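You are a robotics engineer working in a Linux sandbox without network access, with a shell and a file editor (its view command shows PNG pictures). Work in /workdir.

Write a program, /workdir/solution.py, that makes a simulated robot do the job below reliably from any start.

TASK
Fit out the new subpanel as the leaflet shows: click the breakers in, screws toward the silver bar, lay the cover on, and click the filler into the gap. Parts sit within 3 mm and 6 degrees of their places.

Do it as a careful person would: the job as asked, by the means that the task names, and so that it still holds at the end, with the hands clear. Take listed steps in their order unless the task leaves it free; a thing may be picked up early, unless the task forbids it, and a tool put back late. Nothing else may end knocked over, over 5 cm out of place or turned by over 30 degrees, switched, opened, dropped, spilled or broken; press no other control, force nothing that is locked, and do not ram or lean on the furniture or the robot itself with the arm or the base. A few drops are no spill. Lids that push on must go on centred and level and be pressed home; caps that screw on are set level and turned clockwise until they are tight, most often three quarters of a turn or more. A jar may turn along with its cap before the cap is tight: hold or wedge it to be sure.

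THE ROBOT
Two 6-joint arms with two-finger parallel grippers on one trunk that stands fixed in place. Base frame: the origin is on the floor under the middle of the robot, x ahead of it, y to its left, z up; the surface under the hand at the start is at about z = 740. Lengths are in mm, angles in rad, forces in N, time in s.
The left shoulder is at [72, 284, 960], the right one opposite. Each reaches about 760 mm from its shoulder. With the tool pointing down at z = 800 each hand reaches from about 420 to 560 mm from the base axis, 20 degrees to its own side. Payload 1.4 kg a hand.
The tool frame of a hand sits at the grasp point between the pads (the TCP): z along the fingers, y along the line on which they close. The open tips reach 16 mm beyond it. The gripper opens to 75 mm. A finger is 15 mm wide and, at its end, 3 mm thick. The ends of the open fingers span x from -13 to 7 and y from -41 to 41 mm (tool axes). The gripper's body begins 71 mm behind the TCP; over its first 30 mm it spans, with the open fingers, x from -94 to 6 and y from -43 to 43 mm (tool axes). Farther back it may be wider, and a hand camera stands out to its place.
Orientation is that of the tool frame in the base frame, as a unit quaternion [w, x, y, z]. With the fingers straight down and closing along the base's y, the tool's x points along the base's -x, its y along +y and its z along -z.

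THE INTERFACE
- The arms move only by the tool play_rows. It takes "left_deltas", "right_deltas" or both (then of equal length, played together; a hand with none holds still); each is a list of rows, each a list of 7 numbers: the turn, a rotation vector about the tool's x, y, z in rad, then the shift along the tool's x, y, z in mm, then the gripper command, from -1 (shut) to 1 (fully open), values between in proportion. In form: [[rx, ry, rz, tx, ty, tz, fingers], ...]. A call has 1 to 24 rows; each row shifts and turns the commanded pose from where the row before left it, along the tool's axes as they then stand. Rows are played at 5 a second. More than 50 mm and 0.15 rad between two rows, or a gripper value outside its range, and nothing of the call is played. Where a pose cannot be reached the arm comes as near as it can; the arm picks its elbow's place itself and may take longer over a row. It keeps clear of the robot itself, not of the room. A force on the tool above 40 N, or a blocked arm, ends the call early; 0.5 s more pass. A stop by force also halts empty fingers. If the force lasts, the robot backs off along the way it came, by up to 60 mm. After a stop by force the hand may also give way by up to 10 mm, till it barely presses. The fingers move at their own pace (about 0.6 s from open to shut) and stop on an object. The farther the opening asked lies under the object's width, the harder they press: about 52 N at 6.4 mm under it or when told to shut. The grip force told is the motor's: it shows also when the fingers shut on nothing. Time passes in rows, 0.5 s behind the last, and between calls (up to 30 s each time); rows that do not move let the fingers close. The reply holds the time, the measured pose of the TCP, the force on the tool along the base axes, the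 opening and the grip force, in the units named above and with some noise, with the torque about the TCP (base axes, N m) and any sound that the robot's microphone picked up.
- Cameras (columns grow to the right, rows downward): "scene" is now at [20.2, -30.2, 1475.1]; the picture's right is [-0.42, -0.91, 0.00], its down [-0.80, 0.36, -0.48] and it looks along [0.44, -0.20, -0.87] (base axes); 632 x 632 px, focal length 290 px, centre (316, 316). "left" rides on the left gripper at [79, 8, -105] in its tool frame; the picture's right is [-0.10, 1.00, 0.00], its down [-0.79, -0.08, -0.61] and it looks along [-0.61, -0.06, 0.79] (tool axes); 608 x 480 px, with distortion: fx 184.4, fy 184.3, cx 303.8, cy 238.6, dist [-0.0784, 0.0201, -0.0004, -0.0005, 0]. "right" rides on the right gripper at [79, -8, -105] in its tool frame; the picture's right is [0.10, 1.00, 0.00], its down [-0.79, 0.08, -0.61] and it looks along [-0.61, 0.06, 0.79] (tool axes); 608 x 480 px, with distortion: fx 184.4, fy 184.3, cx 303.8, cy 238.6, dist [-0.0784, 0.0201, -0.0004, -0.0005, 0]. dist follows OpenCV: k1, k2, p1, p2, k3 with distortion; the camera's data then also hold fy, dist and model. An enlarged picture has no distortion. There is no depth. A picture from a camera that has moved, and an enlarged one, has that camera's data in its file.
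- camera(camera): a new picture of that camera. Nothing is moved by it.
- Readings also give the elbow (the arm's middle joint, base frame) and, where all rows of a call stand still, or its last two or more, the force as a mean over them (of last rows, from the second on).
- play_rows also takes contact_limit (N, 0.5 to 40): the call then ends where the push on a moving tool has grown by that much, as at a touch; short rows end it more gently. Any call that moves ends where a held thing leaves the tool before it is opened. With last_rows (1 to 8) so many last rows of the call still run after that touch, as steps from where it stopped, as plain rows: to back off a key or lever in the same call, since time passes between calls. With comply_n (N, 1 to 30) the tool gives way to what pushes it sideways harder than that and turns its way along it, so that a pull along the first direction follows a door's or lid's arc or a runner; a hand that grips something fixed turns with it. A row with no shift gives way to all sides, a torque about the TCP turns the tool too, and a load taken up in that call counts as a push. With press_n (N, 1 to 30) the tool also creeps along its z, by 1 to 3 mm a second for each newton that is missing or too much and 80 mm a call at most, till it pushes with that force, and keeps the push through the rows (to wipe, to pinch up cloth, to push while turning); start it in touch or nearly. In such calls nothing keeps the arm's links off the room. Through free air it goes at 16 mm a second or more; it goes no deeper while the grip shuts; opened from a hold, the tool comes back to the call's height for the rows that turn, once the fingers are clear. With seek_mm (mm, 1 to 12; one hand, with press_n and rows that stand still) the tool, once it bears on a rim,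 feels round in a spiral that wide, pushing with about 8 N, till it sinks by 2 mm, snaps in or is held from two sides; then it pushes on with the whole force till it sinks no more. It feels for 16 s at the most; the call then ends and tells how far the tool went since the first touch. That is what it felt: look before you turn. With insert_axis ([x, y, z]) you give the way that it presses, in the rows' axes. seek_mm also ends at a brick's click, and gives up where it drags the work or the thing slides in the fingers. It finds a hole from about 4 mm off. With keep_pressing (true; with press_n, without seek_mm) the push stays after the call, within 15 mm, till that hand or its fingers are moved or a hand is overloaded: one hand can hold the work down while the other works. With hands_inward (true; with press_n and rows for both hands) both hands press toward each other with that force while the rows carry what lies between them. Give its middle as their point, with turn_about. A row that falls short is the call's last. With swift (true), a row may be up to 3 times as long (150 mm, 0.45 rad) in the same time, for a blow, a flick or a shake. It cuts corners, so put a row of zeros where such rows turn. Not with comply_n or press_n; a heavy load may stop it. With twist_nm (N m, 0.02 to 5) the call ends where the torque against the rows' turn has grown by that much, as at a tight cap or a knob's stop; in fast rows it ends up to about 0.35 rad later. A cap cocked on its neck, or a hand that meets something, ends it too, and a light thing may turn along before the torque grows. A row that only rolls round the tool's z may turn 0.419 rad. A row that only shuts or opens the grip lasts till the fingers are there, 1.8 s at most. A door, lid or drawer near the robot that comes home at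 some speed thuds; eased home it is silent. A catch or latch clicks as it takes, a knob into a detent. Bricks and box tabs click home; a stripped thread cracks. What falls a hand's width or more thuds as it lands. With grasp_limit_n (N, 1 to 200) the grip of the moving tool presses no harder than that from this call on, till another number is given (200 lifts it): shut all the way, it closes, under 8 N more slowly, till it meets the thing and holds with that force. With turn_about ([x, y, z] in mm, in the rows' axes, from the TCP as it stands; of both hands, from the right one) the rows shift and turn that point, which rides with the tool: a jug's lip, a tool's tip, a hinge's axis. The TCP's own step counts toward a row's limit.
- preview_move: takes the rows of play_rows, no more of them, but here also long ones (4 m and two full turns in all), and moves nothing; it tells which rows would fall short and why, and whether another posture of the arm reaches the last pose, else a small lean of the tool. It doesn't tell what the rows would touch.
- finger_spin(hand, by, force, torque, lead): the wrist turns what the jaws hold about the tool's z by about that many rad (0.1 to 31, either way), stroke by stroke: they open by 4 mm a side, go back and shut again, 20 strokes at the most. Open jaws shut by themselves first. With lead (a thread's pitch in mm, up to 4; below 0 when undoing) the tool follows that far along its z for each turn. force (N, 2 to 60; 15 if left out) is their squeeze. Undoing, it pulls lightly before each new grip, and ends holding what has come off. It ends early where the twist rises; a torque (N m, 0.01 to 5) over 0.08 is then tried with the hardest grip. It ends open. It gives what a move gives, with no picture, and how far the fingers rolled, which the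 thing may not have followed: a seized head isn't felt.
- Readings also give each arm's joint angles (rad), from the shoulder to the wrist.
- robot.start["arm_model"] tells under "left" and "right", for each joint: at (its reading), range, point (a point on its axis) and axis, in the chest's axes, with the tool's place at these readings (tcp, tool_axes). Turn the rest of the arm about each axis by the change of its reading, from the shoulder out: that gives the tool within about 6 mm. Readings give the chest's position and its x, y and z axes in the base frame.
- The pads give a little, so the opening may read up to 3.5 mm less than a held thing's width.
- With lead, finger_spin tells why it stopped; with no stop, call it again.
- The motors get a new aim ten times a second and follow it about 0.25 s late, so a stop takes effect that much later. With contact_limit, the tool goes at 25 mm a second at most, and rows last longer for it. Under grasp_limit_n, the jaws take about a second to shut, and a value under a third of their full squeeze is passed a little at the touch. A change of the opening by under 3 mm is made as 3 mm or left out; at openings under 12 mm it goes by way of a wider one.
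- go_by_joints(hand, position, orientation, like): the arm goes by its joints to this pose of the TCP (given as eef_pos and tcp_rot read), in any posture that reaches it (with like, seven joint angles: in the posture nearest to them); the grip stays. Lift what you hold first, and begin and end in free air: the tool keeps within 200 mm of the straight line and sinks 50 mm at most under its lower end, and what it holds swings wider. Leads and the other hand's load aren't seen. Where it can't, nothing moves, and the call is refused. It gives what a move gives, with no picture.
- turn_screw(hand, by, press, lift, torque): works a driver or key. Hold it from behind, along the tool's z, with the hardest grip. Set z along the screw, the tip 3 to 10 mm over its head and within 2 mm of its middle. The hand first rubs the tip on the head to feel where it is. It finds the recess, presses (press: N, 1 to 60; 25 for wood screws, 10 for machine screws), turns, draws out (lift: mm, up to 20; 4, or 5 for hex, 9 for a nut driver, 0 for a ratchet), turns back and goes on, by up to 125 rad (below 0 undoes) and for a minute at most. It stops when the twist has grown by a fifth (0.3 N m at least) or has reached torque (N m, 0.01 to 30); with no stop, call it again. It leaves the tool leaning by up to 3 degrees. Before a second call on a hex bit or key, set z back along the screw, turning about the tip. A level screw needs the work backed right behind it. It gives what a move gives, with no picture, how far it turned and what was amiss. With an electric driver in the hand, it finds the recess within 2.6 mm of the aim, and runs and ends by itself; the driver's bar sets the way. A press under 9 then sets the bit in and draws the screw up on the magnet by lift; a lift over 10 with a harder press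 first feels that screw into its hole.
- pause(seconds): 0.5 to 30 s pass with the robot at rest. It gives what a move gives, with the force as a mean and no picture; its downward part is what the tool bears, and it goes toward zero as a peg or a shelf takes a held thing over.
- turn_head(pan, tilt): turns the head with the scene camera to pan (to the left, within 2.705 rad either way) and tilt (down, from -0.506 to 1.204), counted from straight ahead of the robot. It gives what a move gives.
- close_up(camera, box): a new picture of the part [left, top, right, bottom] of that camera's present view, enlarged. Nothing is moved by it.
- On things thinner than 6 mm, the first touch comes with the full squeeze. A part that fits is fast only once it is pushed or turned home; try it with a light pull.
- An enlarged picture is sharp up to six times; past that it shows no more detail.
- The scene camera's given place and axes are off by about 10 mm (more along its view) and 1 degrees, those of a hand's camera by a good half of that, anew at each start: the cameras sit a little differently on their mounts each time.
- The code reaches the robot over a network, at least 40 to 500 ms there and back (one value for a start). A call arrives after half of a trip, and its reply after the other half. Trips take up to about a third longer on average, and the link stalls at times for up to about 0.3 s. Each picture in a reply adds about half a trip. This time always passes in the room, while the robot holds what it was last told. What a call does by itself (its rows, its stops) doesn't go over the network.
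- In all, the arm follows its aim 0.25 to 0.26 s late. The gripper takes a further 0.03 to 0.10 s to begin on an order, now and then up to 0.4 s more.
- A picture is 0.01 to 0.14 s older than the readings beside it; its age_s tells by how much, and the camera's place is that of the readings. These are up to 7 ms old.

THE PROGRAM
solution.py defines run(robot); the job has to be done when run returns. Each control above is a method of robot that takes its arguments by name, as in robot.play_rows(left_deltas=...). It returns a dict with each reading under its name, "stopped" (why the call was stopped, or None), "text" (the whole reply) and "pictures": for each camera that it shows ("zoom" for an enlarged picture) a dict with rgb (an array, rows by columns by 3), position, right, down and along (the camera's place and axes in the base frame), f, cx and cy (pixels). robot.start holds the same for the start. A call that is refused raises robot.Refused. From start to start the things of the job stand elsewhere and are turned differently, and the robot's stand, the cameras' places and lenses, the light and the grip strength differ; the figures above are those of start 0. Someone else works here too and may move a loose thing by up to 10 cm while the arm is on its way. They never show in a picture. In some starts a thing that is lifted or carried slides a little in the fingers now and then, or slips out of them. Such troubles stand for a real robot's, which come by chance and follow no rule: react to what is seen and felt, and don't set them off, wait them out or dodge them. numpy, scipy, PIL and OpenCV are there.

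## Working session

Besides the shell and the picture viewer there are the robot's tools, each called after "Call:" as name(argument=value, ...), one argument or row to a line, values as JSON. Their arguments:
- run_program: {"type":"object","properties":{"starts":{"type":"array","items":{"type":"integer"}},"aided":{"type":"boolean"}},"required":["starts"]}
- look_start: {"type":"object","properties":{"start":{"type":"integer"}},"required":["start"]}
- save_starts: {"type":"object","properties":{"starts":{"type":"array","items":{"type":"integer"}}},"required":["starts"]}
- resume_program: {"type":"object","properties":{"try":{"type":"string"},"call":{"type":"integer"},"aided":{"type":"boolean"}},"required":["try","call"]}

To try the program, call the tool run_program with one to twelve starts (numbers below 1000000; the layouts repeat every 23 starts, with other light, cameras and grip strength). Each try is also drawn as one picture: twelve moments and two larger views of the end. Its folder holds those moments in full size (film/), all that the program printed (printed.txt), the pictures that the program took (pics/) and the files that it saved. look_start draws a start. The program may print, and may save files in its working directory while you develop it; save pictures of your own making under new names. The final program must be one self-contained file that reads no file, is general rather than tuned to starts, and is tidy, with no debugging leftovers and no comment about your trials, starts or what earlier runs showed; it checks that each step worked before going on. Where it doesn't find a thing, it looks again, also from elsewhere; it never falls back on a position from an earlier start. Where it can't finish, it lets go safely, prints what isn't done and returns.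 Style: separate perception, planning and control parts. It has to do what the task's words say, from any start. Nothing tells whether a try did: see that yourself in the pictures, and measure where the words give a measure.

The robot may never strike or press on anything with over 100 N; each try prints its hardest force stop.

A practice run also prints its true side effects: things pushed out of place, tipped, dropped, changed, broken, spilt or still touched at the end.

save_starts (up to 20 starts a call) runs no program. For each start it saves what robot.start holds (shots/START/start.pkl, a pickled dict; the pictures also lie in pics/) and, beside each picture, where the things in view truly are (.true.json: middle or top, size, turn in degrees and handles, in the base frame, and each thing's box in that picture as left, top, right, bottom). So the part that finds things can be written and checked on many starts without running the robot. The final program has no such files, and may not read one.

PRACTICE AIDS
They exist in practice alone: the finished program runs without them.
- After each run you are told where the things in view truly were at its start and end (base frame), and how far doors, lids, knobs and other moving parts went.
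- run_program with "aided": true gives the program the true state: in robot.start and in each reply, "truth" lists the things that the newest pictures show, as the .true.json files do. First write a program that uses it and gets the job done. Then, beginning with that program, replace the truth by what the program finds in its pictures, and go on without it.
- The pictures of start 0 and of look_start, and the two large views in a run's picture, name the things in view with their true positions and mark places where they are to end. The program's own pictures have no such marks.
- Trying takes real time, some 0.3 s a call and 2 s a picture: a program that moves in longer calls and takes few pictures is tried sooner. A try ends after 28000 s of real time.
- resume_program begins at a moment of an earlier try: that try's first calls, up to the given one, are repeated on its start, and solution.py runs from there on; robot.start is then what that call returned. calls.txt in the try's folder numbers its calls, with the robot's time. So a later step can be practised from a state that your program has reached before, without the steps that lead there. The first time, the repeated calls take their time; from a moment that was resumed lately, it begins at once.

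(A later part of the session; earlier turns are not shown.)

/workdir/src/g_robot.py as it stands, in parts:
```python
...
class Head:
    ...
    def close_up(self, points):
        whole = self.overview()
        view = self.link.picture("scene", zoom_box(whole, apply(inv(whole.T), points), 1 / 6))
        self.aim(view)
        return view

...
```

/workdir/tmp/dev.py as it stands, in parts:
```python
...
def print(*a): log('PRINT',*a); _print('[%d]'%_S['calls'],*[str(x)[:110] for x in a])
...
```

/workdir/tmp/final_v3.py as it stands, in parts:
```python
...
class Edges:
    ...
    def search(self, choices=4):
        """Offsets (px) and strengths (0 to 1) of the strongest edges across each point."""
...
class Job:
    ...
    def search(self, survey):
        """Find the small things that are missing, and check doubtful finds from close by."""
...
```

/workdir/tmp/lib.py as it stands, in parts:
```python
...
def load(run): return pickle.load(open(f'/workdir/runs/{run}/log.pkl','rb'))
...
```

View /workdir/runs/078_start74/film.png

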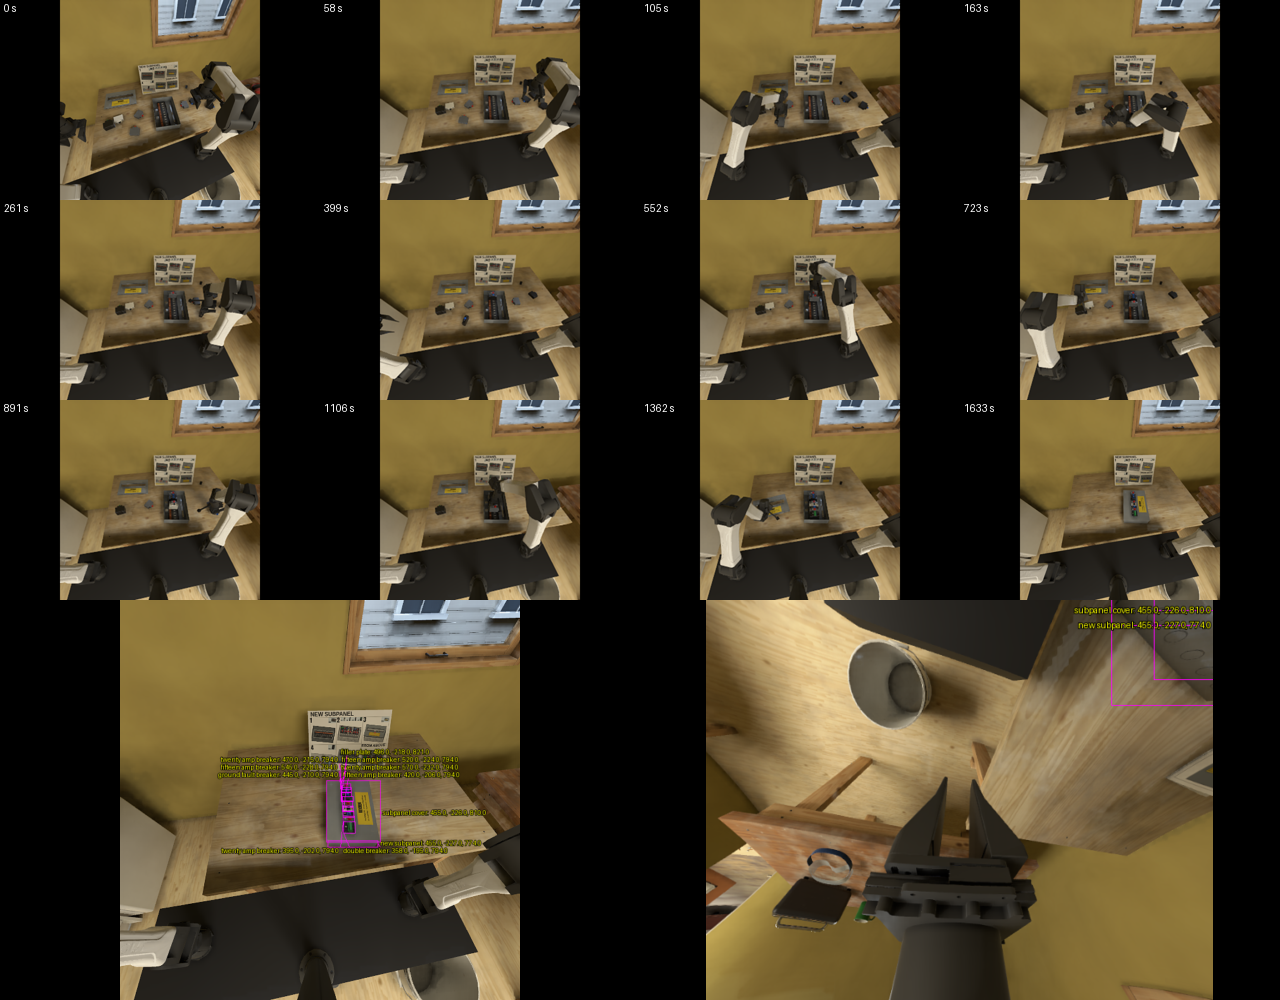

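```bash
cd /workdir && grep -n "turn_head" runs/078_start74/calls.txt | awk -F: '{printf "%s; ", $2}'; echo; ls runs/078_start74/pics | head -12; cat runs/078_start74/pics/$(ls runs/078_start74/pics | grep json | sed -n 20p) | head -c 700; echo; awk 'NR>1{d=$2-p; printf "%s:%s%.1f ", $1, substr($4,1,1), d} {p=$2}' runs/078_start74/calls.txt | fold -w 220 | head -50
```

```text
4 8.4 s turn_head; 146 210.1 s turn_head; 238 307.9 s turn_head; 369 459.7 s turn_head; 482 584.3 s turn_head; 507 621.0 s turn_head; 534 663.9 s turn_head; 561 710.8 s turn_head; 687 849.3 s turn_head; 805 986.3 s turn_head; 926 1139.2 s turn_head; 1047 1284.1 s turn_head; 1210 1479.1 s turn_head; 
000_left.json
000_left.png
000_right.json
000_right.png
000_scene.json
000_scene.png
006_zoom.json
006_zoom.png
007_zoom.json
007_zoom.png
008_zoom.json
008_zoom.png
{"position": [290.9, -202.0, 1080.0], "right": [-0.4863, 0.8735, -0.0209], "down": [0.5765, 0.3388, 0.7436], "along": [0.6567, 0.3495, -0.6683], "f": 538.8, "cx": 302.9, "cy": 207.3, "age_s": 0.025}
2:p1.0 3:p3.0 4:t1.2 5:c0.1 6:c0.1 7:c0.1 8:c0.1 9:c0.1 10:c0.1 11:c0.1 12:c0.1 13:c0.6 14:c8.7 15:c0.1 16:c0.3 17:c0.2 18:p15.2 19:p3.6 20:p1.7 21:c0.1 22:c0.1 23:p3.3 24:p0.8 25:c0.0 26:p6.1 27:p3.4 28:p1.2 29:p3.0 30:
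p2.4 31:c0.0 32:c0.2 33:p2.7 34:c0.1 35:p9.0 36:p1.6 37:p5.4 38:p5.4 39:p1.0 40:c0.0 41:p1.3 42:p1.0 43:c0.1 44:p0.9 45:p0.8 46:p1.4 47:p0.7 48:p0.8 49:p0.8 50:p1.3 51:p1.4 52:c0.1 53:p3.6 54:p1.6 55:c0.0 56:p1.2 57:p1.0
 58:p0.7 59:p0.8 60:p0.8 61:p0.7 62:p2.3 63:p1.9 64:c0.1 65:p4.5 66:p2.6 67:c0.0 68:p1.5 69:p1.0 70:c0.0 71:p1.0 72:p1.4 73:p0.7 74:p0.8 75:p0.8 76:p1.3 77:p1.4 78:c0.0 79:p3.4 80:p2.9 81:p2.6 82:c0.1 83:p1.1 84:p1.0 85:
p0.7 86:p0.8 87:p0.8 88:p0.7 89:p0.8 90:p0.8 91:p0.8 92:p0.8 93:p1.3 94:p1.8 95:c0.1 96:p3.9 97:p2.0 98:p0.7 99:p3.0 100:p3.0 101:p0.8 102:c0.0 103:p1.6 104:p0.9 105:c0.1 106:p0.9 107:p1.3 108:p0.8 109:p0.8 110:p0.8 111:
p1.3 112:p1.4 113:c0.1 114:p4.6 115:c0.0 116:c0.6 117:p0.8 118:p0.8 119:p0.8 120:p2.3 121:p0.8 122:c0.1 123:p1.3 124:p1.8 125:p0.7 126:c0.1 127:p1.3 128:p0.8 129:p0.8 130:p0.7 131:p0.8 132:p1.0 133:p0.7 134:p0.8 135:p0.7
 136:p0.8 137:p1.0 138:p1.0 139:p0.7 140:p0.8 141:p1.5 142:p1.8 143:p4.0 144:p2.8 145:p0.8 146:t1.0 147:c0.1 148:c0.1 149:c0.1 150:c0.0 151:c0.2 152:c0.1 153:c0.0 154:c0.1 155:p7.8 156:c0.0 157:p1.3 158:p1.1 159:c0.1 160
:p1.0 161:p0.8 162:p0.7 163:p1.4 164:p0.8 165:p0.7 166:p0.9 167:p1.4 168:p1.4 169:c0.0 170:p4.5 171:p3.3 172:c0.1 173:p1.2 174:p0.8 175:p0.7 176:p0.8 177:p0.7 178:p0.8 179:p0.8 180:p0.7 181:p0.8 182:p0.8 183:p1.3 184:p1.
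8 185:c0.1 186:p4.5 187:p1.8 188:c0.0 189:p1.2 190:p1.0 191:c0.1 192:p0.9 193:p1.4 194:p0.7 195:p0.8 196:p0.8 197:p1.3 198:p1.4 199:c0.1 200:p3.2 201:p2.3 202:p0.8 203:c0.1 204:c0.5 205:p1.1 206:p0.8 207:p0.8 208:p2.4 20
9:p0.7 210:c0.1 211:p1.3 212:p0.8 213:p0.9 214:p1.5 215:p0.8 216:c0.1 217:p1.2 218:p0.9 219:p0.8 220:p0.7 221:p0.8 222:p0.8 223:p0.7 224:p0.8 225:p0.8 226:p0.7 227:p1.0 228:p0.8 229:p0.7 230:p0.8 231:p1.0 232:p0.7 233:p0
.8 234:p1.5 235:p2.0 236:p4.0 237:p1.8 238:t1.0 239:c0.1 240:c0.1 241:c0.1 242:c0.1 243:c0.1 244:c0.1 245:c0.1 246:c0.1 247:p6.5 248:p0.8 249:c0.0 250:p1.4 251:p1.0 252:c0.1 253:p0.9 254:p0.7 255:p1.4 256:p0.8 257:p0.8 2
58:p0.8 259:p1.4 260:p1.3 261:c0.1 262:p4.9 263:p4.2 264:p1.8 265:p0.9 266:p0.8 267:c0.0 268:p1.2 269:p0.8 270:p0.8 271:p0.7 272:p1.0 273:p0.8 274:p0.7 275:p0.8 276:p0.7 277:p1.2 278:p2.0 279:c0.0 280:p4.4 281:p2.9 282:p
1.2 283:p3.0 284:p3.0 285:p1.4 286:c0.0 287:p1.2 288:p0.8 289:p1.2 290:c0.1 291:p1.6 292:p0.8 293:p0.8 294:p1.3 295:p1.4 296:c0.0 297:p3.3 298:p3.0 299:p1.2 300:c0.0 301:p1.1 302:p1.0 303:p0.7 304:p0.8 305:p1.0 306:p0.7 
307:p0.8 308:p0.8 309:p0.7 310:p0.8 311:p0.9 312:p1.3 313:p2.0 314:c0.0 315:p3.5 316:p2.0 317:p0.8 318:p2.9 319:p3.0 320:p0.8 321:c0.0 322:p1.6 323:p0.9 324:c0.1 325:p0.9 326:p0.7 327:p1.4 328:p0.8 329:p0.7 330:p0.8 331:
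p1.4 332:p1.3 333:c0.1 334:p4.6 335:p0.7 336:c0.1 337:c0.6 338:p0.9 339:p0.7 340:p0.8 341:p2.3 342:c0.1 343:p1.3 344:p0.8 345:p0.8 346:p1.7 347:c0.1 348:p1.3 349:p0.8 350:p0.7 351:p0.8 352:p0.8 353:p0.8 354:p0.7 355:p0.8
 356:p0.8 357:p0.7 358:p0.8 359:p1.0 360:p0.7 361:p0.8 362:p0.8 363:p0.8 364:p1.7 365:p1.7 366:p4.0 367:p3.0 368:p0.8 369:t1.0 370:c0.1 371:c0.1 372:c0.1 373:c0.1 374:c0.1 375:c0.1 376:c0.1 377:c0.1 378:p8.7 379:p0.8 380
:c0.0 381:p1.4 382:p1.0 383:c0.1 384:p0.9 385:p0.8 386:p0.7 387:p1.4 388:p0.8 389:p1.3 390:p1.4 391:c0.1 392:p3.5 393:p0.7 394:c0.1 395:p1.1 396:p1.0 397:p0.8 398:p0.7 399:p0.8 400:p1.8 401:p1.7 402:c0.1 403:p5.0 404:p2.
4 405:c0.1 406:p1.2 407:p1.0 408:c0.0 409:p0.9 410:p1.4 411:p0.8 412:p0.7 413:p0.8 414:p1.4 415:p1.3 416:c0.1 417:p3.2 418:p3.0 419:p2.2 420:p0.8 421:c0.0 422:p1.1 423:p1.0 424:p0.8 425:p0.7 426:p0.8 427:p0.8 428:p0.7 42
9:p0.8 430:p1.8 431:p1.8 432:c0.0 433:p4.9 434:p0.8 435:c0.0 436:p1.2 437:p1.0 438:c0.1 439:p1.5 440:p1.3 441:p1.4 442:c0.1 443:p3.2 444:p3.0 445:p1.2 446:c0.0 447:c0.6 448:p0.9 449:p0.9 450:p0.7 451:p2.4 452:c0.0 453:p1
.4 454:p0.8 455:p0.8 456:p1.8 457:p0.7 458:p0.8 459:c0.0 460:p1.4 461:p0.7 462:p0.8 463:p0.8 464:p0.7 465:p0.8 466:p0.8 467:p0.7 468:p0.8 469:p0.7 470:p0.8 471:p0.8 472:p0.8 473:p0.7 474:p0.8 475:p0.7 476:p0.8 477:p1.7 4
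78:p1.9 479:p3.2 480:p1.8 481:p0.8 482:t1.0 483:c0.1 484:c0.1 485:c0.1 486:c0.1 487:c0.1 488:c0.1 489:c0.1 490:c0.1 491:p9.3 492:p4.2 493:c0.0 494:p1.4 495:p1.0 496:c0.0 497:p1.0 498:p0.7 499:p1.4 500:p0.9 501:p0.8 502:p
1.1 503:p1.1 504:p2.0 505:p5.0 506:p5.0 507:t1.0 508:c0.1 509:c0.1 510:c0.1 511:c0.1 512:c0.1 513:c0.1 514:c0.1 515:c0.1 516:p11.9 517:p4.1 518:p0.8 519:c0.1 520:p1.3 521:p0.8 522:p1.0 523:c0.0 524:p1.0 525:p1.3 526:p1.0
 527:p1.0 528:p1.2 529:p2.0 530:p5.0 531:p5.4 532:p1.8 533:p1.3 534:t1.1 535:c0.1 536:c0.1 537:c0.1 538:c0.1 539:c0.1 540:c0.1 541:c0.1 542:c0.1 543:p16.5 544:p5.4 545:p1.0 546:c0.0 547:p1.4 548:p1.0 549:c0.0 550:p1.0 55
1:p1.3 552:p1.0 553:p0.8 554:p0.7 555:p0.8 556:p1.2 557:p2.0 558:p5.4 559:p4.2 560:p1.3 561:t1.1 562:c0.1 563:c0.1 564:c0.0 565:c0.1 566:c0.1 567:c0.2 568:c0.1 569:c0.0 570:p6.7 571:p3.4 572:c0.1 573:p1.0 574:c0.0 575:p1
.4 576:p0.8 577:p0.8 578:p0.8 579:p1.5 580:p0.8 581:p0.7 582:p0.8 583:p0.8 584:p0.8 585:p0.7 586:p0.8 587:p0.8 588:p0.7 589:p0.8 590:p0.8 591:p0.7 592:p0.9 593:p1.2 594:p0.9 595:p1.0 596:p1.0 597:p0.9 598:p1.0 599:p1.0 6
00:p1.0 601:p0.7 602:p1.0 603:p0.8 604:p1.3 605:p3.0 606:p1.0 607:c0.1 608:p4.1 609:c0.1 610:p1.5 611:p1.0 612:c0.1 613:p1.6 614:p0.7 615:p0.8 616:p0.8 617:p1.3 618:p1.4 619:c0.1 620:p3.6 621:p3.8 622:p0.8 623:c0.0 624:p
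1.1 625:p0.8 626:p1.0 627:p0.7 628:p0.8 629:p0.8 630:p0.7 631:p0.8 632:p0.8 633:p1.8 634:p1.9 635:c0.1 636:p3.5 637:p1.8 638:p3.0 639:p3.6 640:p1.7 641:c0.1 642:p1.5 643:p0.9 644:c0.1 645:p0.9 646:p0.8 647:p1.4 648:p0.7 
649:p1.4 650:p1.4 651:c0.0 652:p4.9 653:p0.8 654:c0.0 655:c0.7 656:p0.9 657:p0.9 658:p0.7 659:p2.4 660:p0.8 661:c0.0 662:p1.5 663:p0.7 664:p0.8 665:p1.8 666:p0.7 667:c0.1 668:p1.5 669:p0.8 670:p0.7 671:p0.8 672:p0.8 673:
p0.7 674:p0.8 675:p0.8 676:p0.7 677:p0.8 678:p0.8 679:p0.7 680:p0.8 681:p0.8 682:p0.7 683:p1.8 684:p1.8 685:p3.0 686:p2.0 687:t1.0 688:c0.1 689:c0.1 690:c0.1 691:c0.1 692:c0.1 693:c0.1 694:c0.1 695:c0.1 696:p11.0 697:p1.
0 698:c0.0 699:p1.3 700:p1.0 701:c0.0 702:p1.0 703:p0.8 704:p0.8 705:p1.3 706:p0.8 707:p0.8 708:p0.7 709:p1.4 710:p1.4 711:c0.0 712:p6.3 713:p2.9 714:p1.0 715:p0.8 716:c0.0 717:p1.1 718:p1.0 719:p0.8 720:p0.7 721:p0.8 72
2:p0.8 723:p1.3 724:p1.8 725:c0.1 726:p4.2 727:p2.6 728:c0.1 729:p1.5 730:p1.0 731:c0.0 732:p1.0 733:p1.4 734:p0.7 735:p1.4 736:p1.4 737:c0.0 738:p3.8 739:p3.2 740:p1.4 741:c0.0 742:p1.4 743:p0.9 744:p0.8 745:p0.8 746:p0
.7 747:p0.8 748:p0.8 749:p0.8 750:p0.7 751:p1.4 752:p1.8 753:c0.0 754:p3.5 755:p1.2 756:p0.7 757:c0.1 758:p1.3 759:p0.9 760:c0.1 761:p1.0 762:p0.7 763:p1.4 764:p1.4 765:p1.3 766:c0.1 767:p5.3 768:p2.7 769:c0.0 770:c0.8 7
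71:p1.0 772:p0.8 773:p0.7 774:p2.4 775:p0.7 776:c0.1 777:p1.6 778:p0.8 779:p0.7 780:p1.9 781:p0.8 782:c0.1 783:p1.6 784:p0.7 785:p0.8 786:p0.8 787:p0.7 788:p0.8 789:p0.8 790:p0.7 791:p0.8 792:p0.8 793:p0.8 794:p0.7 795:p
0.8 796:p0.8 797:p0.7 798:p0.8 799:p0.8 800:p0.8 801:p1.9 802:p2.0 803:p3.0 804:p1.9 805:t1.3 806:c0.1 807:c0.1 808:c0.1 809:c0.1 810:c0.1 811:c0.1 812:c0.1 813:c0.1 814:p10.3 815:p4.0 816:p0.8 817:c0.0 818:p1.3 819:p1.0
 820:c0.1 821:p0.9 822:p0.8 823:p1.4 824:p0.7 825:p0.8 826:p0.9 827:p1.3 828:p1.4 829:c0.1 830:p6.9 831:c0.1 832:p1.1 833:p0.9 834:p0.8 835:p0.8 836:p0.7 837:p0.8 838:p2.2 839:p2.0 840:c0.0 841:p4.6 842:p2.7 843:p3.1 844
:p2.9 845:p2.4 846:c0.1 847:p1.6 848:p1.0 849:c0.0 850:p1.0 851:p1.4 852:p0.7 853:p1.4 854:p1.4 855:c0.0 856:p4.2 857:p4.8 858:p3.8 859:p0.8 860:c0.0 861:p1.2 862:p0.7 863:p1.0 864:p0.8 865:p0.7 866:p0.8 867:p0.8 868:p0.
7 869:p0.8 870:p1.4 871:p1.8 872:c0.0 873:p3.7 874:p1.1 875:c0.1 876:p1.3 877:p1.0 878:c0.0 879:p1.0 880:p0.8 881:p0.7 882:p1.4 883:p0.8 884:p1.3 885:p1.4 886:c0.1 887:p5.3 888:p2.5 889:c0.1 890:c0.9 891:p0.9 892:p0.8 89
3:p0.8 894:p2.4 895:p0.9 896:p0.8 897:c0.1 898:p1.6 899:p0.8 900:p1.8 901:p0.7 902:c0.1 903:p1.6 904:p0.7 905:p0.8 906:p0.7 907:p0.8 908:p1.0 909:p0.7 910:p0.8 911:p0.8 912:p0.8 913:p0.7 914:p0.9 915:p1.0 916:p0.7 917:p0
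.8 918:p0.8 919:p0.7 920:p0.8 921:p0.8 922:p2.1 923:p1.9 924:p3.0 925:p2.2 926:t1.1 927:c0.0 928:c0.1 929:c0.1 930:c0.1 931:c0.1 932:c0.1 933:c0.1 934:c0.1 935:p5.7 936:p2.6 937:c0.1 938:p1.2 939:p1.0 940:c0.0 941:p1.0 9
42:p0.8 943:p0.8 944:p1.3 945:p0.8 946:p1.0 947:p0.7 948:p1.4 949:p1.5 950:c0.0 951:p5.8 952:p3.8 953:p0.8 954:c0.1 955:p1.3 956:p0.9 957:p0.8 958:p0.8 959:p0.8 960:p0.7 961:p1.4 962:p2.0 963:c0.0 964:p2.6 965:c0.0 966:p
1.3 967:p0.9 968:c0.1 969:p1.0 970:p0.8 971:p1.3 972:p0.8 973:p0.7 974:p0.8 975:p1.4 976:p1.3 977:c0.1 978:p4.7 979:p3.0 980:p0.8 981:c0.1 982:p1.1 983:p0.9 984:p0.8 985:p0.8 986:p0.7 987:p0.8 988:p0.8 989:p0.7 990:p2.3 
991:p1.9 992:c0.1 993:p5.8 994:p3.8 995:p0.7 996:p3.2 997:p3.1 998:p1.6 999:c0.0 1000:p1.6 1001:p0.8 1002:p0.8 1003:p0.9 1004:c0.1 1005:p1.0 1006:p1.4 1007:p1.3 1008:p1.5 1009:c0.0 1010:p5.3 1011:p3.0 1012:c0.0 1013:c0.8
 1014:p0.9 1015:p0.8 1016:p0.8 1017:p2.3 1018:p0.8 1019:c0.1 1020:p1.6 1021:p0.7 1022:p0.8 1023:p1.8 1024:p0.8 1025:c0.0 1026:p1.7 1027:p0.7 1028:p0.8 1029:p0.8 1030:p0.7 1031:p0.8 1032:p0.8 1033:p0.7 1034:p0.9 1035:p0.7
 1036:p0.8 1037:p0.8 1038:p0.8 1039:p0.7 1040:p0.8 1041:p0.8 1042:p0.7 1043:p2.2 1044:p2.0 1045:p3.0 1046:p2.1 1047:t1.1 1048:c0.1 1049:c0.1 1050:c0.1 1051:c0.1 1052:c0.1 1053:c0.1 1054:c0.1 1055:c0.1 1056:p8.3 1057:p3.8
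 1058:p0.7 1059:p0.8 1060:c0.0 1061:p1.3 1062:p0.8 1063:c0.0 1064:p1.5 1065:p1.5 1066:p0.8 1067:p0.8 1068:p0.7 1069:p0.8 1070:p0.8 1071:p0.7 1072:p0.8 1073:p0.8 1074:p0.7 1075:p0.8 1076:p0.8 1077:p0.7 1078:p0.8 1079:p0.8
 1080:p1.1 1081:p1.2 1082:p1.2 1083:p1.1 1084:p1.2 1085:p1.2 1086:p1.1 1087:p1.2 1088:p0.8 1089:p1.0 1090:p0.7 1091:p0.8 1092:p1.4 1093:p2.9 1094:p2.2 1095:c0.1 1096:p3.9 1097:c0.1 1098:p1.2 1099:c0.1 1100:p1.4 1101:p0.8
 1102:p1.6 1103:p0.7 1104:p0.8 1105:p0.8 1106:p0.7 1107:p0.8 1108:p0.8 1109:p0.7 1110:p0.8 1111:p0.9 1112:p0.8 1113:p0.7 1114:p0.8 1115:p1.2 1116:p1.1 1117:p1.2 1118:p1.2 1119:p0.9 1120:p1.2 1121:p1.2 1122:p1.1 1123:p0.8
 1124:p1.0 1125:p0.7 1126:p1.4 1127:p3.0 1128:p2.3 1129:c0.0 1130:p4.1 1131:p2.2 1132:c0.1 1133:p1.4 1134:p1.0 1135:c0.1 1136:p0.8 1137:p1.4 1138:p0.7 1139:p0.8 1140:p0.8 1141:p1.3 1142:p1.4 1143:c0.1 1144:p3.6 1145:p2.6
 1146:p0.7 1147:c0.1 1148:p1.4 1149:p1.0 1150:p0.8 1151:p0.7 1152:p0.8 1153:p0.8 1154:p0.7 1155:p1.8 1156:p2.0 1157:c0.0 1158:p3.5 1159:p2.8 1160:p0.8 1161:p5.4 1162:p5.4 1163:p2.2 1164:c0.0 1165:p1.4 1166:p1.0 1167:c0.1
 1168:p0.8 1169:p1.4 1170:p0.8 1171:p0.8 1172:p0.8 1173:p1.3 1174:p1.4 1175:c0.0 1176:p5.4 1177:p5.4 1178:p3.0 1179:p0.8 1180:c0.0 1181:c0.9 1182:p1.2 1183:p0.8 1184:p0.7 1185:p1.4 1186:p0.8 1187:c0.0 1188:p1.3 1189:p0.8
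 1190:p0.8 1191:p1.3 1192:p0.8 1193:c0.1 1194:p1.2 1195:p0.8 1196:p0.9 1197:p0.7 1198:p0.8 1199:p0.8 1200:p0.7 1201:p0.8 1202:p0.8 1203:p0.8 1204:p0.7 1205:p2.5 1206:p2.1 1207:p3.0 1208:p1.8 1209:p0.7 1210:t1.1 1211:c0.0
```

```bash
cd /workdir && cat src/i_plan.py
```

```text
# ======================================================================================
# Planning: clearance and paths
# ======================================================================================

class Obstacles:
    """The table and a set of boxes above it."""

    def __init__(self, blocks):
        self.middles, self.halves, self.axes = (
            np.array([getattr(b, key) for b in blocks], np.float32) for key in ("middle", "half", "axes"))
        self.reach = np.einsum("bij,bj->bi", np.abs(self.axes), self.halves)

    def clearance(self, centres, radii, cap=30.0, table=True):
        """For each row of spheres the least room left, up to the cap."""
        room = np.full(centres.shape[:2], cap, np.float32)
        if table:
            room = np.minimum(room, centres[..., 2] - radii - TABLE)
        flat, room = centres.reshape(-1, 3).astype(np.float32), room.reshape(-1)
        radii = np.broadcast_to(radii, centres.shape[:2]).reshape(-1)
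        low, high = (flat - radii[:, None]).min(0) - cap, (flat + radii[:, None]).max(0) + cap
        for k in np.flatnonzero(((self.middles + self.reach > low) & (self.middles - self.reach < high)).all(1)):
            d = np.abs((flat - self.middles[k]) @ self.axes[k]) - self.halves[k]
            outside = np.maximum(d, 0)
            depth = np.sqrt(np.einsum("pi,pi->p", outside, outside)) + np.minimum(d.max(1), 0)
            room = np.minimum(room, depth - radii)
        return room.reshape(centres.shape[:2]).min(1)

    def room(self, poses, spheres, **options):
        """The same for spheres that ride with each of a stack of poses."""
        centres = spheres[:, :3] @ poses[:, :3, :3].transpose(0, 2, 1) + poses[:, None, :3, 3]
        return self.clearance(centres, spheres[:, 3], **options)


def filled(shape, size=14.0):
    """Spheres that fill a shape's blocks."""
    spheres = []
    for block in shape.blocks:
        radius = min(block.half.min(), size / 2)
        lines = [np.linspace(radius - h, h - radius, 1 + int(np.ceil(2 * (h - radius) / size))) for h in block.half]
        grid = np.stack(np.meshgrid(*lines), -1).reshape(-1, 3)
        spheres.append(np.column_stack([block.middle + grid @ block.axes.T, np.full(len(grid), radius)]))
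    return np.concatenate(spheres)


def joint_line(a, b, step=0.06):
    return a + np.linspace(0, 1, 2 + int(np.abs(b - a).max() / step))[:, None] * (b - a)


def find_path(arm, obstacles, spheres, goal, rng, skip=0, margin=14.0):
    """Tool poses along straight lines in joint space to the goal, or None. The most direct routes may be skipped."""
    start, end = arm.solve(np.array([arm.pose(), goal]))[0]

    def room(line):
        poses = arm.place(line)
        links, radii = link_spheres(arm.solve(poses)[3])
        return np.minimum(obstacles.room(poses, spheres), obstacles.clearance(links, radii))

    ends = np.array([start, end])
    tips, slack = arm.place(ends)[:, :3, 3], room(ends) - 1.5
    if slack[1] < -8 or gap(arm.place(end), goal)[0] > 20 or arm.kin.spare_turn(end) < -0.15:
        return None

    def clear(a, b):
        line = joint_line(a, b, 0.03)
        away = np.linalg.norm(arm.place(line)[:, None, :3, 3] - tips, axis=-1)
        return (room(line) >= np.minimum((slack + 0.15 * away).min(1), margin)).all()

    def lifted(q, amount):
        q = q + amount * np.array([0, -0.45, 0.1, 0.05, 0, 0])
        return np.clip(q + max(q[2] - 2.15, 0) * np.array([0, 0.4, -1, 0.4, 0, 0]), *(arm.kin.limits + [0.25, -0.25]).T)

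    routes = [[]] + [[lifted(start, a), lifted(end, a)] for a in (0.3, 0.6, 1.0, 1.5)]
    for k in range(150):
        spread = np.array([0.1, 0.15, 0.25, 0.25, 0.2, 0.3]) * (0.4 + k / 75)
        routes.append([lifted(q + rng.normal(size=6) * spread, rng.uniform(0.2, 1.5)) for q in ends])
    for route in routes[skip:]:
        stops = [start, *route, end]
        if all(clear(a, b) for a, b in zip(stops, stops[1:])):
            line = np.concatenate([joint_line(a, b, 0.09)[1:] for a, b in zip(stops, stops[1:])])
            return [*arm.place(line[:-1]), goal]
    return None
```

```bash
cd /workdir && ls runs/078_start74/pics | grep png | awk '{n=substr($1,1,4)+0; if(n>485&&n<580) printf "%s ",$1}'; cat > tmp/mp.py <<'E'
import sys,glob,cv2,json,numpy as np
run,cols,W=sys.argv[1],int(sys.argv[2]),int(sys.argv[3]); ims=[]
for n in sys.argv[4:]:
    f=sorted(glob.glob(f'/workdir/runs/{run}/pics/{int(n):03d}_*.png'))[0]; im=cv2.imread(f)
    im=cv2.resize((255*(im/255.)**.7).astype(np.uint8),(W,int(W*.79))); cv2.putText(im,n,(5,20),0,.7,(0,0,255),2); ims.append(im)
    print(n,json.load(open(f[:-3]+'json')))
while len(ims)%cols: ims.append(0*ims[0])
cv2.imwrite('/workdir/tmp/a.png',np.vstack([np.hstack(ims[k:k+cols]) for k in range(0,len(ims),cols)]))
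E
```

```text
488_zoom.png 489_zoom.png 495_zoom.png 502_zoom.png 527_zoom.png 528_zoom.png 529_zoom.png 530_zoom.png 531_zoom.png 532_zoom.png 533_zoom.png 534_zoom.png 537_zoom.png 540_zoom.png 553_zoom.png 554_zoom.png 555_zoom.png 556_zoom.png 557_zoom.png 558_zoom.png 559_zoom.png 560_zoom.png 564_zoom.png 568_zoom.png 
```

```bash
cd /workdir && cat > tmp/mp.py <<'E'
import sys,glob,cv2,json,re,os,numpy as np
run,cols,W=sys.argv[1],int(sys.argv[2]),int(sys.argv[3]); ims=[]
calls=[int(l.split()[0]) for l in open(f'/workdir/runs/{run}/calls.txt') if l.split()[3] in('close_up','camera')]
files=sorted(glob.glob(f'/workdir/runs/{run}/pics/*.png'),key=lambda f:int(os.path.basename(f).split('_')[0]))[3:]
print(len(calls),len(files))
for n in sys.argv[4:]:
    f=files[calls.index(int(n))]; im=cv2.imread(f)
    im=cv2.resize((255*(im/255.)**.7).astype(np.uint8),(W,int(W*.79))); cv2.putText(im,n,(5,20),0,.7,(0,0,255),2); ims.append(im)
    print(n,os.path.basename(f),json.load(open(f[:-3]+'json')))
while len(ims)%cols: ims.append(0*ims[0])
cv2.imwrite('/workdir/tmp/a.png',np.vstack([np.hstack(ims[k:k+cols]) for k in range(0,len(ims),cols)]))
E
python tmp/mp.py 078_start74 4 420 493 496 519 523 546 549 572 574
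```

```text
283 283
493 537_zoom.png {'position': [527.1, 233.2, 954.1], 'right': [0.9992, 0.0399, 0.0022], 'down': [0.0296, -0.777, 0.6289], 'along': [0.0269, -0.6283, -0.7775], 'f': 544.1, 'cx': 324.9, 'cy': 508.6, 'age_s': 0.041}
496 540_zoom.png {'position': [529.9, 234.3, 884.6], 'right': [0.9995, 0.0342, 0.0019], 'down': [0.0254, -0.7771, 0.6288], 'along': [0.0229, -0.6284, -0.7776], 'f': 495.2, 'cx': 334.5, 'cy': 416.1, 'age_s': 0.047}
519 564_zoom.png {'position': [528.8, 233.0, 955.8], 'right': [0.9995, 0.0293, 0.0119], 'down': [0.0154, -0.7798, 0.626], 'along': [0.0275, -0.6254, -0.7798], 'f': 556.2, 'cx': 332.6, 'cy': 511.7, 'age_s': 0.034}
523 568_zoom.png {'position': [527.9, 234.1, 888.3], 'right': [0.9994, 0.03, 0.019], 'down': [0.0113, -0.7758, 0.6309], 'along': [0.0337, -0.6303, -0.7756], 'f': 499.4, 'cx': 338.1, 'cy': 425.6, 'age_s': 0.032}
546 593_zoom.png {'position': [528.0, 233.0, 953.2], 'right': [0.9996, 0.0268, 0.0114], 'down': [0.0137, -0.7794, 0.6263], 'along': [0.0257, -0.6258, -0.7795], 'f': 553.7, 'cx': 331.3, 'cy': 508.1, 'age_s': 0.036}
549 596_zoom.png {'position': [527.6, 235.6, 886.7], 'right': [0.9996, 0.029, 0.0101], 'down': [0.0163, -0.7797, 0.626], 'along': [0.026, -0.6255, -0.7798], 'f': 505.3, 'cx': 332.5, 'cy': 416.3, 'age_s': 0.039}
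572 619_zoom.png {'position': [435.0, 190.2, 863.3], 'right': [-0.1797, 0.9832, 0.0323], 'down': [0.0044, -0.0321, 0.9994], 'along': [0.9837, 0.1797, 0.0015], 'f': 393.3, 'cx': 429.7, 'cy': 549.9, 'age_s': 0.033}
574 621_zoom.png {'position': [436.0, 190.4, 833.6], 'right': [-0.1707, 0.9849, 0.0289], 'down': [0.0187, -0.0261, 0.9995], 'along': [0.9852, 0.1711, -0.0141], 'f': 407.8, 'cx': 422.4, 'cy': 570.3, 'age_s': 0.024}
```

View /workdir/tmp/a.png

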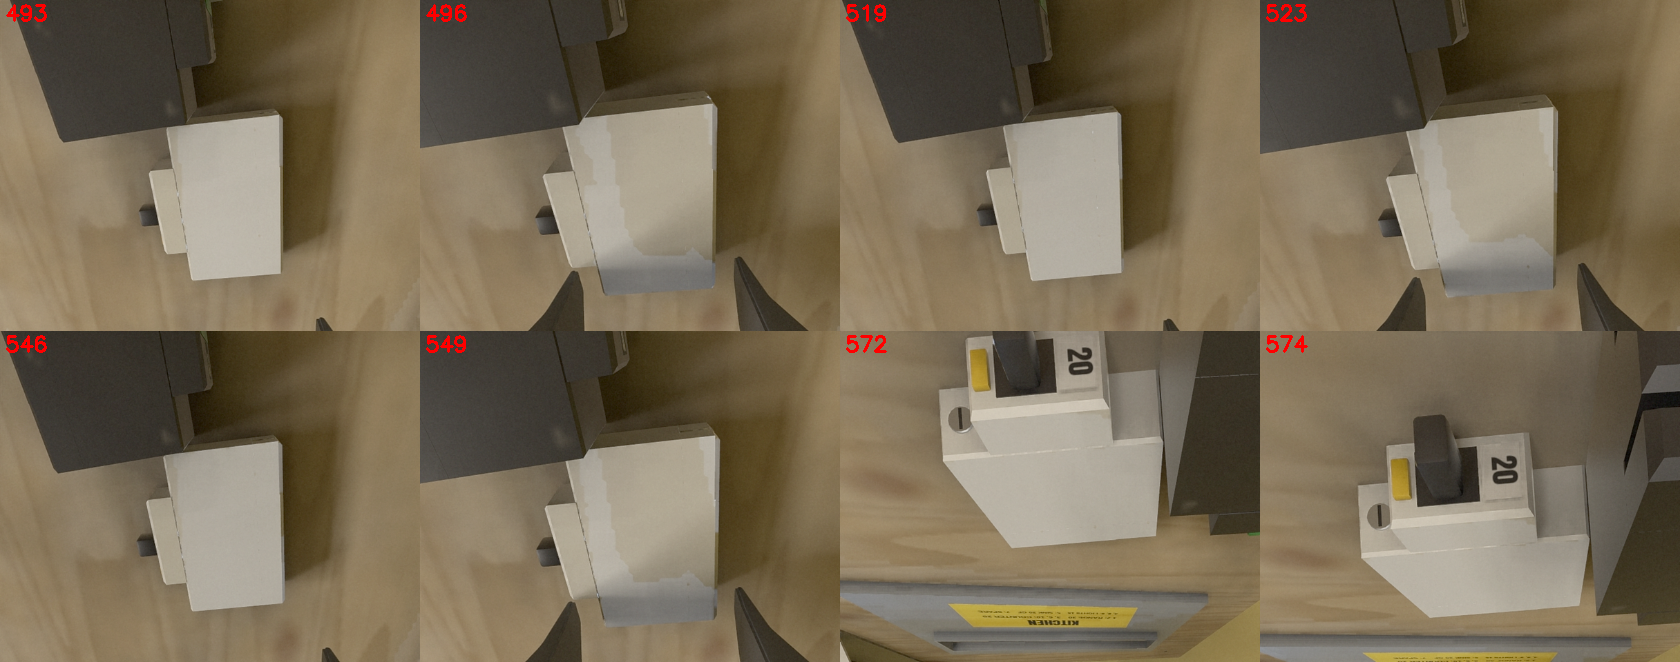

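```bash
cd /workdir && cat > solution.py <<'E'
import numpy as np
def show(tag,r):
    print(tag,r.get('stopped'),*[np.round(r['left_'+k],2).tolist() for k in ('eef_pos','force','wrist_torque','finger_gap','gripper_force')])
def run(robot):
    r=robot.start; show('start',r); print(r['left_joint angles'],r['left_tcp_rot'])
    robot.close_up(camera='left',box=[204,170,404,328])
    g=r['left_finger_gap']
    for o in np.arange(g-3.2,40,-3.2):
        r=robot.play_rows(left_deltas=[[0,0,0,0,0,0,float(2*o/75-1)]]*3); show('%.0f'%o,r)
        if r['stopped']: break
    robot.close_up(camera='left',box=[204,170,404,328])
    t=r.get('truth'); t=t['things'] if isinstance(t,dict) else t
    print([(x['name'],x.get('centre'),x.get('tilt')) for x in t or [] if 'ground' in x['name'] or 'double' in x['name']])
E
sed -n 65,83p src/j_route.py; sed -n 1,33p src/j_route.py; cat src/e_hand.py
```

```text
def breaker_grasps(shape):
    body, nose, toggle = shape.blocks
    grasps = leaning_grasps(nose, 1, (0, 12, 24, 35), 56, [body, toggle])
    for grasp in grasps:
        grasp.T = shifted(grasp.T, -grasp.footprint[0] * EX)
    grasps += leaning_grasps(nose, 1, (45, 52, 58, 66, 78, 90), 56, [body, toggle], depth=nose.half[0] - 15.5)
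    for flip, side, end, lean in itertools.product((False, True), (1, -1), (1, -1), (0, 20, 35, 48)):
        approach = rot_z(side * end * lean) @ (-side * EX)
        anchor = np.array([side * (body.half[0] - 13), end * 27, 26])
        grasps.append(Grasp(body, 2, approach, flip, anchor, end * EY, [nose, toggle], margin=3.0))
        grasps[-1].penalty = 0.2
    return firm(grasps, 95, 130)


def odd_breaker_grasps(shape):
    body, nose, toggle = shape.blocks
    return firm(grasps_round(body, 0, [toggle], 10) + grasps_round(body, 2, [nose, toggle], 9)[::3], 110, 200)


# ======================================================================================
# Planning: grasps, and routes of a part from grasp to grasp by way of the table
# ======================================================================================

BACK_OFF = 35.0


class Grasp:
    """The tool's pose in a part's frame, closing across a block of it."""

    def __init__(self, block, axis, approach, flip, anchor, retreat, others, spare=16.0, margin=1.2):
        closing = np.eye(3)[axis] * (-1 if flip else 1)
        R = np.column_stack([np.cross(closing, approach), closing, approach])
        self.T, self.width = pose(R, anchor - R @ PAD), 2 * block.half[axis]
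        self.opening, self.narrowest = min(self.width + spare, OPEN), self.width - 4.5
        spheres = np.concatenate([hand_spheres(self.width), hand_spheres(self.opening)])
        for _ in range(6):
            room = min((b.depth(apply(self.T, spheres[:, :3])) - spheres[:, 3]).min() for b in others)
            self.T = shifted(self.T, retreat * max(margin - room, 0))
        lines = [[m] if k == axis else np.arange(m - h + 0.5, m + h, 1.0)
                 for k, (m, h) in enumerate(zip(block.middle, block.half))]
        points = np.stack(np.meshgrid(*lines), -1).reshape(-1, 3)
        x, _, z = apply(inv(self.T), points).T
        covered = points[(z < TIP - 1) & (x < 8) & (x > finger_back(z))]
        self.area = np.count_nonzero((z < TIP - 1) & (z > -12) & (x < 8) & (x > finger_back(z)))
        self.footprint = (covered.min(0) + covered.max(0)) / 2 if len(covered) else anchor
        self.penalty, self.sight, self.makeshift = 0.0, SIGHT_LINE, False

    def guarded(self, opening):
        """The spheres that must stay free: the hand's, and its camera's line of sight."""
        return np.concatenate([guarded(opening), self.sight])


# ======================================================================================
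# The hand and the arm as spheres, for clearance
# ======================================================================================

OPEN = 75.0
TIP = 15.0
PAD = np.array([3.0, 0.0, TIP - 5])


def finger_back(z):
    """Where a finger's slanted edge lies along the tool's x."""
    return np.interp(z, (-52, -35, -2, 8, 14), (-92, -52, -18, -7, -3))


def finger_spheres():
    """x, y beyond the pad, z and radius of the spheres that fill one finger."""
    spheres = []
    for z in (13.5, 10.5, 7, 3, -2, -8, -15, -23, -32, -42, -52):
        radius = np.interp(z, (-52, -32, -15, 13.5), (13, 8, 4.5, 1.5))
        back = finger_back(z)
        count = int(np.ceil((8 - back - 2 * radius) / (1.6 * radius + 1))) + 1
        spheres += [(x, radius, z, radius) for x in np.linspace(back + radius, 8 - radius, count)]
    return np.array(spheres)


FINGER = finger_spheres()
HAND_BODY = np.array([(x, y, -78, 13) for x in (-83, -57, -31, -5) for y in (-32, 0, 32)]
                     + [(-44, 0, -105, 33), (-80, 0, -100, 17), (-44, 0, -135, 35), (-44, 0, -178, 58)]
                     + [(x, 0, -112, 10) for x in (0, 20, 40, 60)] + [(86, 0, -111, 25)], float)
SIGHT_LINE = np.linspace([64, 0, -80, 9], [19, 0, -13, 3], 8)


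def hand_spheres(opening):
    finger = FINGER + [0, opening / 2, 0, 0]
    return np.concatenate([finger, finger * [1, -1, 1, 1], HAND_BODY])


def link_spheres(skeleton):
    """Spheres along upper arm and forearm, and in the motor that juts out from the wrist, for a stack of skeletons."""
    shoulder, elbow, wrist = (skeleton[:, k, None] for k in range(3))
    t = np.linspace(0, 1, 5)[:, None]
    centres = [shoulder + t[2:-1] * (elbow - shoulder), elbow + t * (wrist - elbow), skeleton[:, 3:]]
    return np.concatenate(centres, 1), np.array([55, 55, 62, 52, 48, 48, 52, 42, 42], float)


def hand_solids(opening):
    """Convex solids that hold the fingers and their rail, as planes in the tool frame."""
    finger = np.array([[0, -1, 0, 0.5], [1, 0, 0, 9], [0, 0, 1, 15], [0, 0, -1, 75],
                       [-0.62, 0, 0.78, 12.5], [0, 0.92, 0.39, 9]])
    finger[:, 3] += finger[:, 1] * opening / 2
    rail = Block((-100, 10), sym(max(45, opening / 2 + 30)), (-90, -58)).planes()
    return np.array([finger, finger * [1, -1, 1, 1], rail])
```

Call:
resume_program(
  try="078_start74",
  call=554,
  aided=true,
)

```text
start 74: the program ran to its end; ended at 705 s after 10 calls; force stops 2, the hardest at 154 N; side effects: sp sink3 is still touched; picture: runs/079_start74/film.png
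truly, at the start (base frame, mm): new subpanel middle [455.0, -227.0, 774.0], turned -10.0 degrees; subpanel cover middle [776.0, 146.0, 750.0], turned -95.0 degrees; double breaker middle [496.0, 255.0, 765.0], turned 34.0 degrees; twenty amp breaker middle [514.0, -3.0, 752.0], turned -106.0 degrees; fifteen amp breaker middle [540.0, -665.0, 752.0], turned -44.0 degrees; ground fault breaker middle [521.0, 178.0, 752.0], turned -147.0 degrees; twenty amp breaker middle [379.0, 60.0, 752.0], turned 11.0 degrees; fifteen amp breaker middle [493.0, -554.0, 752.0], turned 151.0 degrees; fifteen amp breaker middle [394.0, -695.0, 752.0], turned -113.0 degrees; twenty amp breaker middle [488.0, -446.0, 752.0], turned 110.0 degrees; filler plate middle [723.0, -606.0, 750.0], turned -125.0 degrees
truly, at the end (base frame, mm): new subpanel middle [455.0, -227.0, 774.0], turned -10.0 degrees; subpanel cover middle [776.0, 146.0, 750.0], turned -95.0 degrees; double breaker middle [496.0, 255.0, 765.0], turned 34.0 degrees; twenty amp breaker middle [514.0, -3.0, 752.0], turned -106.0 degrees; fifteen amp breaker middle [540.0, -665.0, 752.0], turned -44.0 degrees; ground fault breaker middle [524.0, 180.0, 752.0], turned -98.0 degrees; twenty amp breaker middle [570.0, -232.0, 794.0], turned -10.0 degrees; fifteen amp breaker middle [545.0, -228.0, 794.0], turned -10.0 degrees; fifteen amp breaker middle [520.0, -224.0, 794.0], turned -10.0 degrees; twenty amp breaker middle [470.0, -215.0, 794.0], turned -10.0 degrees; filler plate middle [723.0, -606.0, 750.0], turned -125.0 degrees
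start None [527.6, 154.2, 768.4] [-0.4, -2.1, 38.2] [0.06, 1.21, -0.02] 68.2 0.0
[0.382, 1.166, 0.0, 0.866, 1.105, 1.574, -1.061] [0.001, 0.66, 0.751, 0.003]
65 None [526.3, 154.5, 768.2] [1.2, -3.1, 38.9] [0.05, 1.2, 0.05] 65.5 0.0
62 None [525.2, 154.3, 768.2] [-4.6, -2.4, 36.9] [0.13, 1.05, 0.02] 61.6 0.8
59 None [523.6, 154.1, 768.2] [0.6, -3.6, 38.2] [0.05, 0.9, 0.01] 58.9 2.4
55 None [523.3, 154.2, 768.1] [-3.4, -2.5, 36.9] [0.06, 0.45, -0.02] 56.6 8.5
52 None [523.0, 154.5, 768.3] [-2.6, -2.8, 36.3] [0.04, 0.4, -0.03] 54.2 8.3
49 None [522.8, 154.6, 768.3] [-3.9, -2.1, 37.5] [0.02, 0.3, 0.01] 50.7 8.9
46 None [522.7, 154.8, 768.3] [-7.0, -1.8, 36.2] [0.05, 0.06, -0.02] 47.2 9.0
43 None [523.4, 155.0, 768.3] [-7.3, -1.5, 36.3] [-0.02, 0.04, -0.03] 43.7 6.7
[('double breaker', [496.0, 255.0, 765.0], 90), ('ground fault breaker', [524.0, 180.0, 752.0], 90)]
```

```bash
cd /workdir && cp tmp/final_v3.py solution.py && ls runs/079_start74/pics | tail; python - <<'E'
import glob,cv2,numpy as np,os
fs=sorted(glob.glob('/workdir/runs/079_start74/pics/*zoom.png'),key=lambda f:int(os.path.basename(f).split('_')[0]))[-2:]
cv2.imwrite('/workdir/tmp/a.png',np.hstack([cv2.resize((255*(cv2.imread(f)/255.)**.7).astype(np.uint8),(760,600)) for f in fs]))
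import re,collections
S=collections.defaultdict(list)
for f in sorted(glob.glob('/workdir/runs/0[5-7]*/log.txt')):
    cur=None
    for l in open(f):
        m=re.search(r'pick (\w+) (.*) (\S+)/\d+ \[',l)
        if m: cur=(m[3][0]+('' if m[3][0]!='N' else 'steep' if abs(float(m[3][1:]))<40 else 'flat'),m[2],l[:12],f[14:26]); continue
        if cur and ('held up' in l or 'met something' in l or 'missed their' in l): print(cur,l.strip()[:90]); cur=None
        m=re.search(r'opening 0 -> (\S+) \[(.*)\]',l)
        if m and cur:
            F=eval('['+m[2]+']'); S[cur[0]].append(F[2])
            if F[2]>12: print('pressed',cur,m[1],F)
            cur=None
for k,v in S.items(): print(k,len(v),np.percentile(v,[0,5,50,95,99,100]).round(1))
E
```

```text
604_zoom.json
604_zoom.png
613_zoom.json
613_zoom.png
('H', 'twenty', '[137 231]   ', '054_start34/') [150 260] PRINT Setback: the fingers met something on the way in
('H', 'twenty', '[481 687]   ', '065_start17/') [490 712] PRINT Setback: the fingers met something on the way in
('Nflat', 'twenty', '[510 723]   ', '074_start40/') [524 749] PRINT Setback: the right arm was held up
Nsteep 217 [-1.1 -0.5  0.9  4.4  6.9  7.8]
Nflat 170 [-1.3 -0.7  0.3  2.   2.5  2.8]
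H 54 [-0.9 -0.6  0.3  2.2  2.5  2.6]
```

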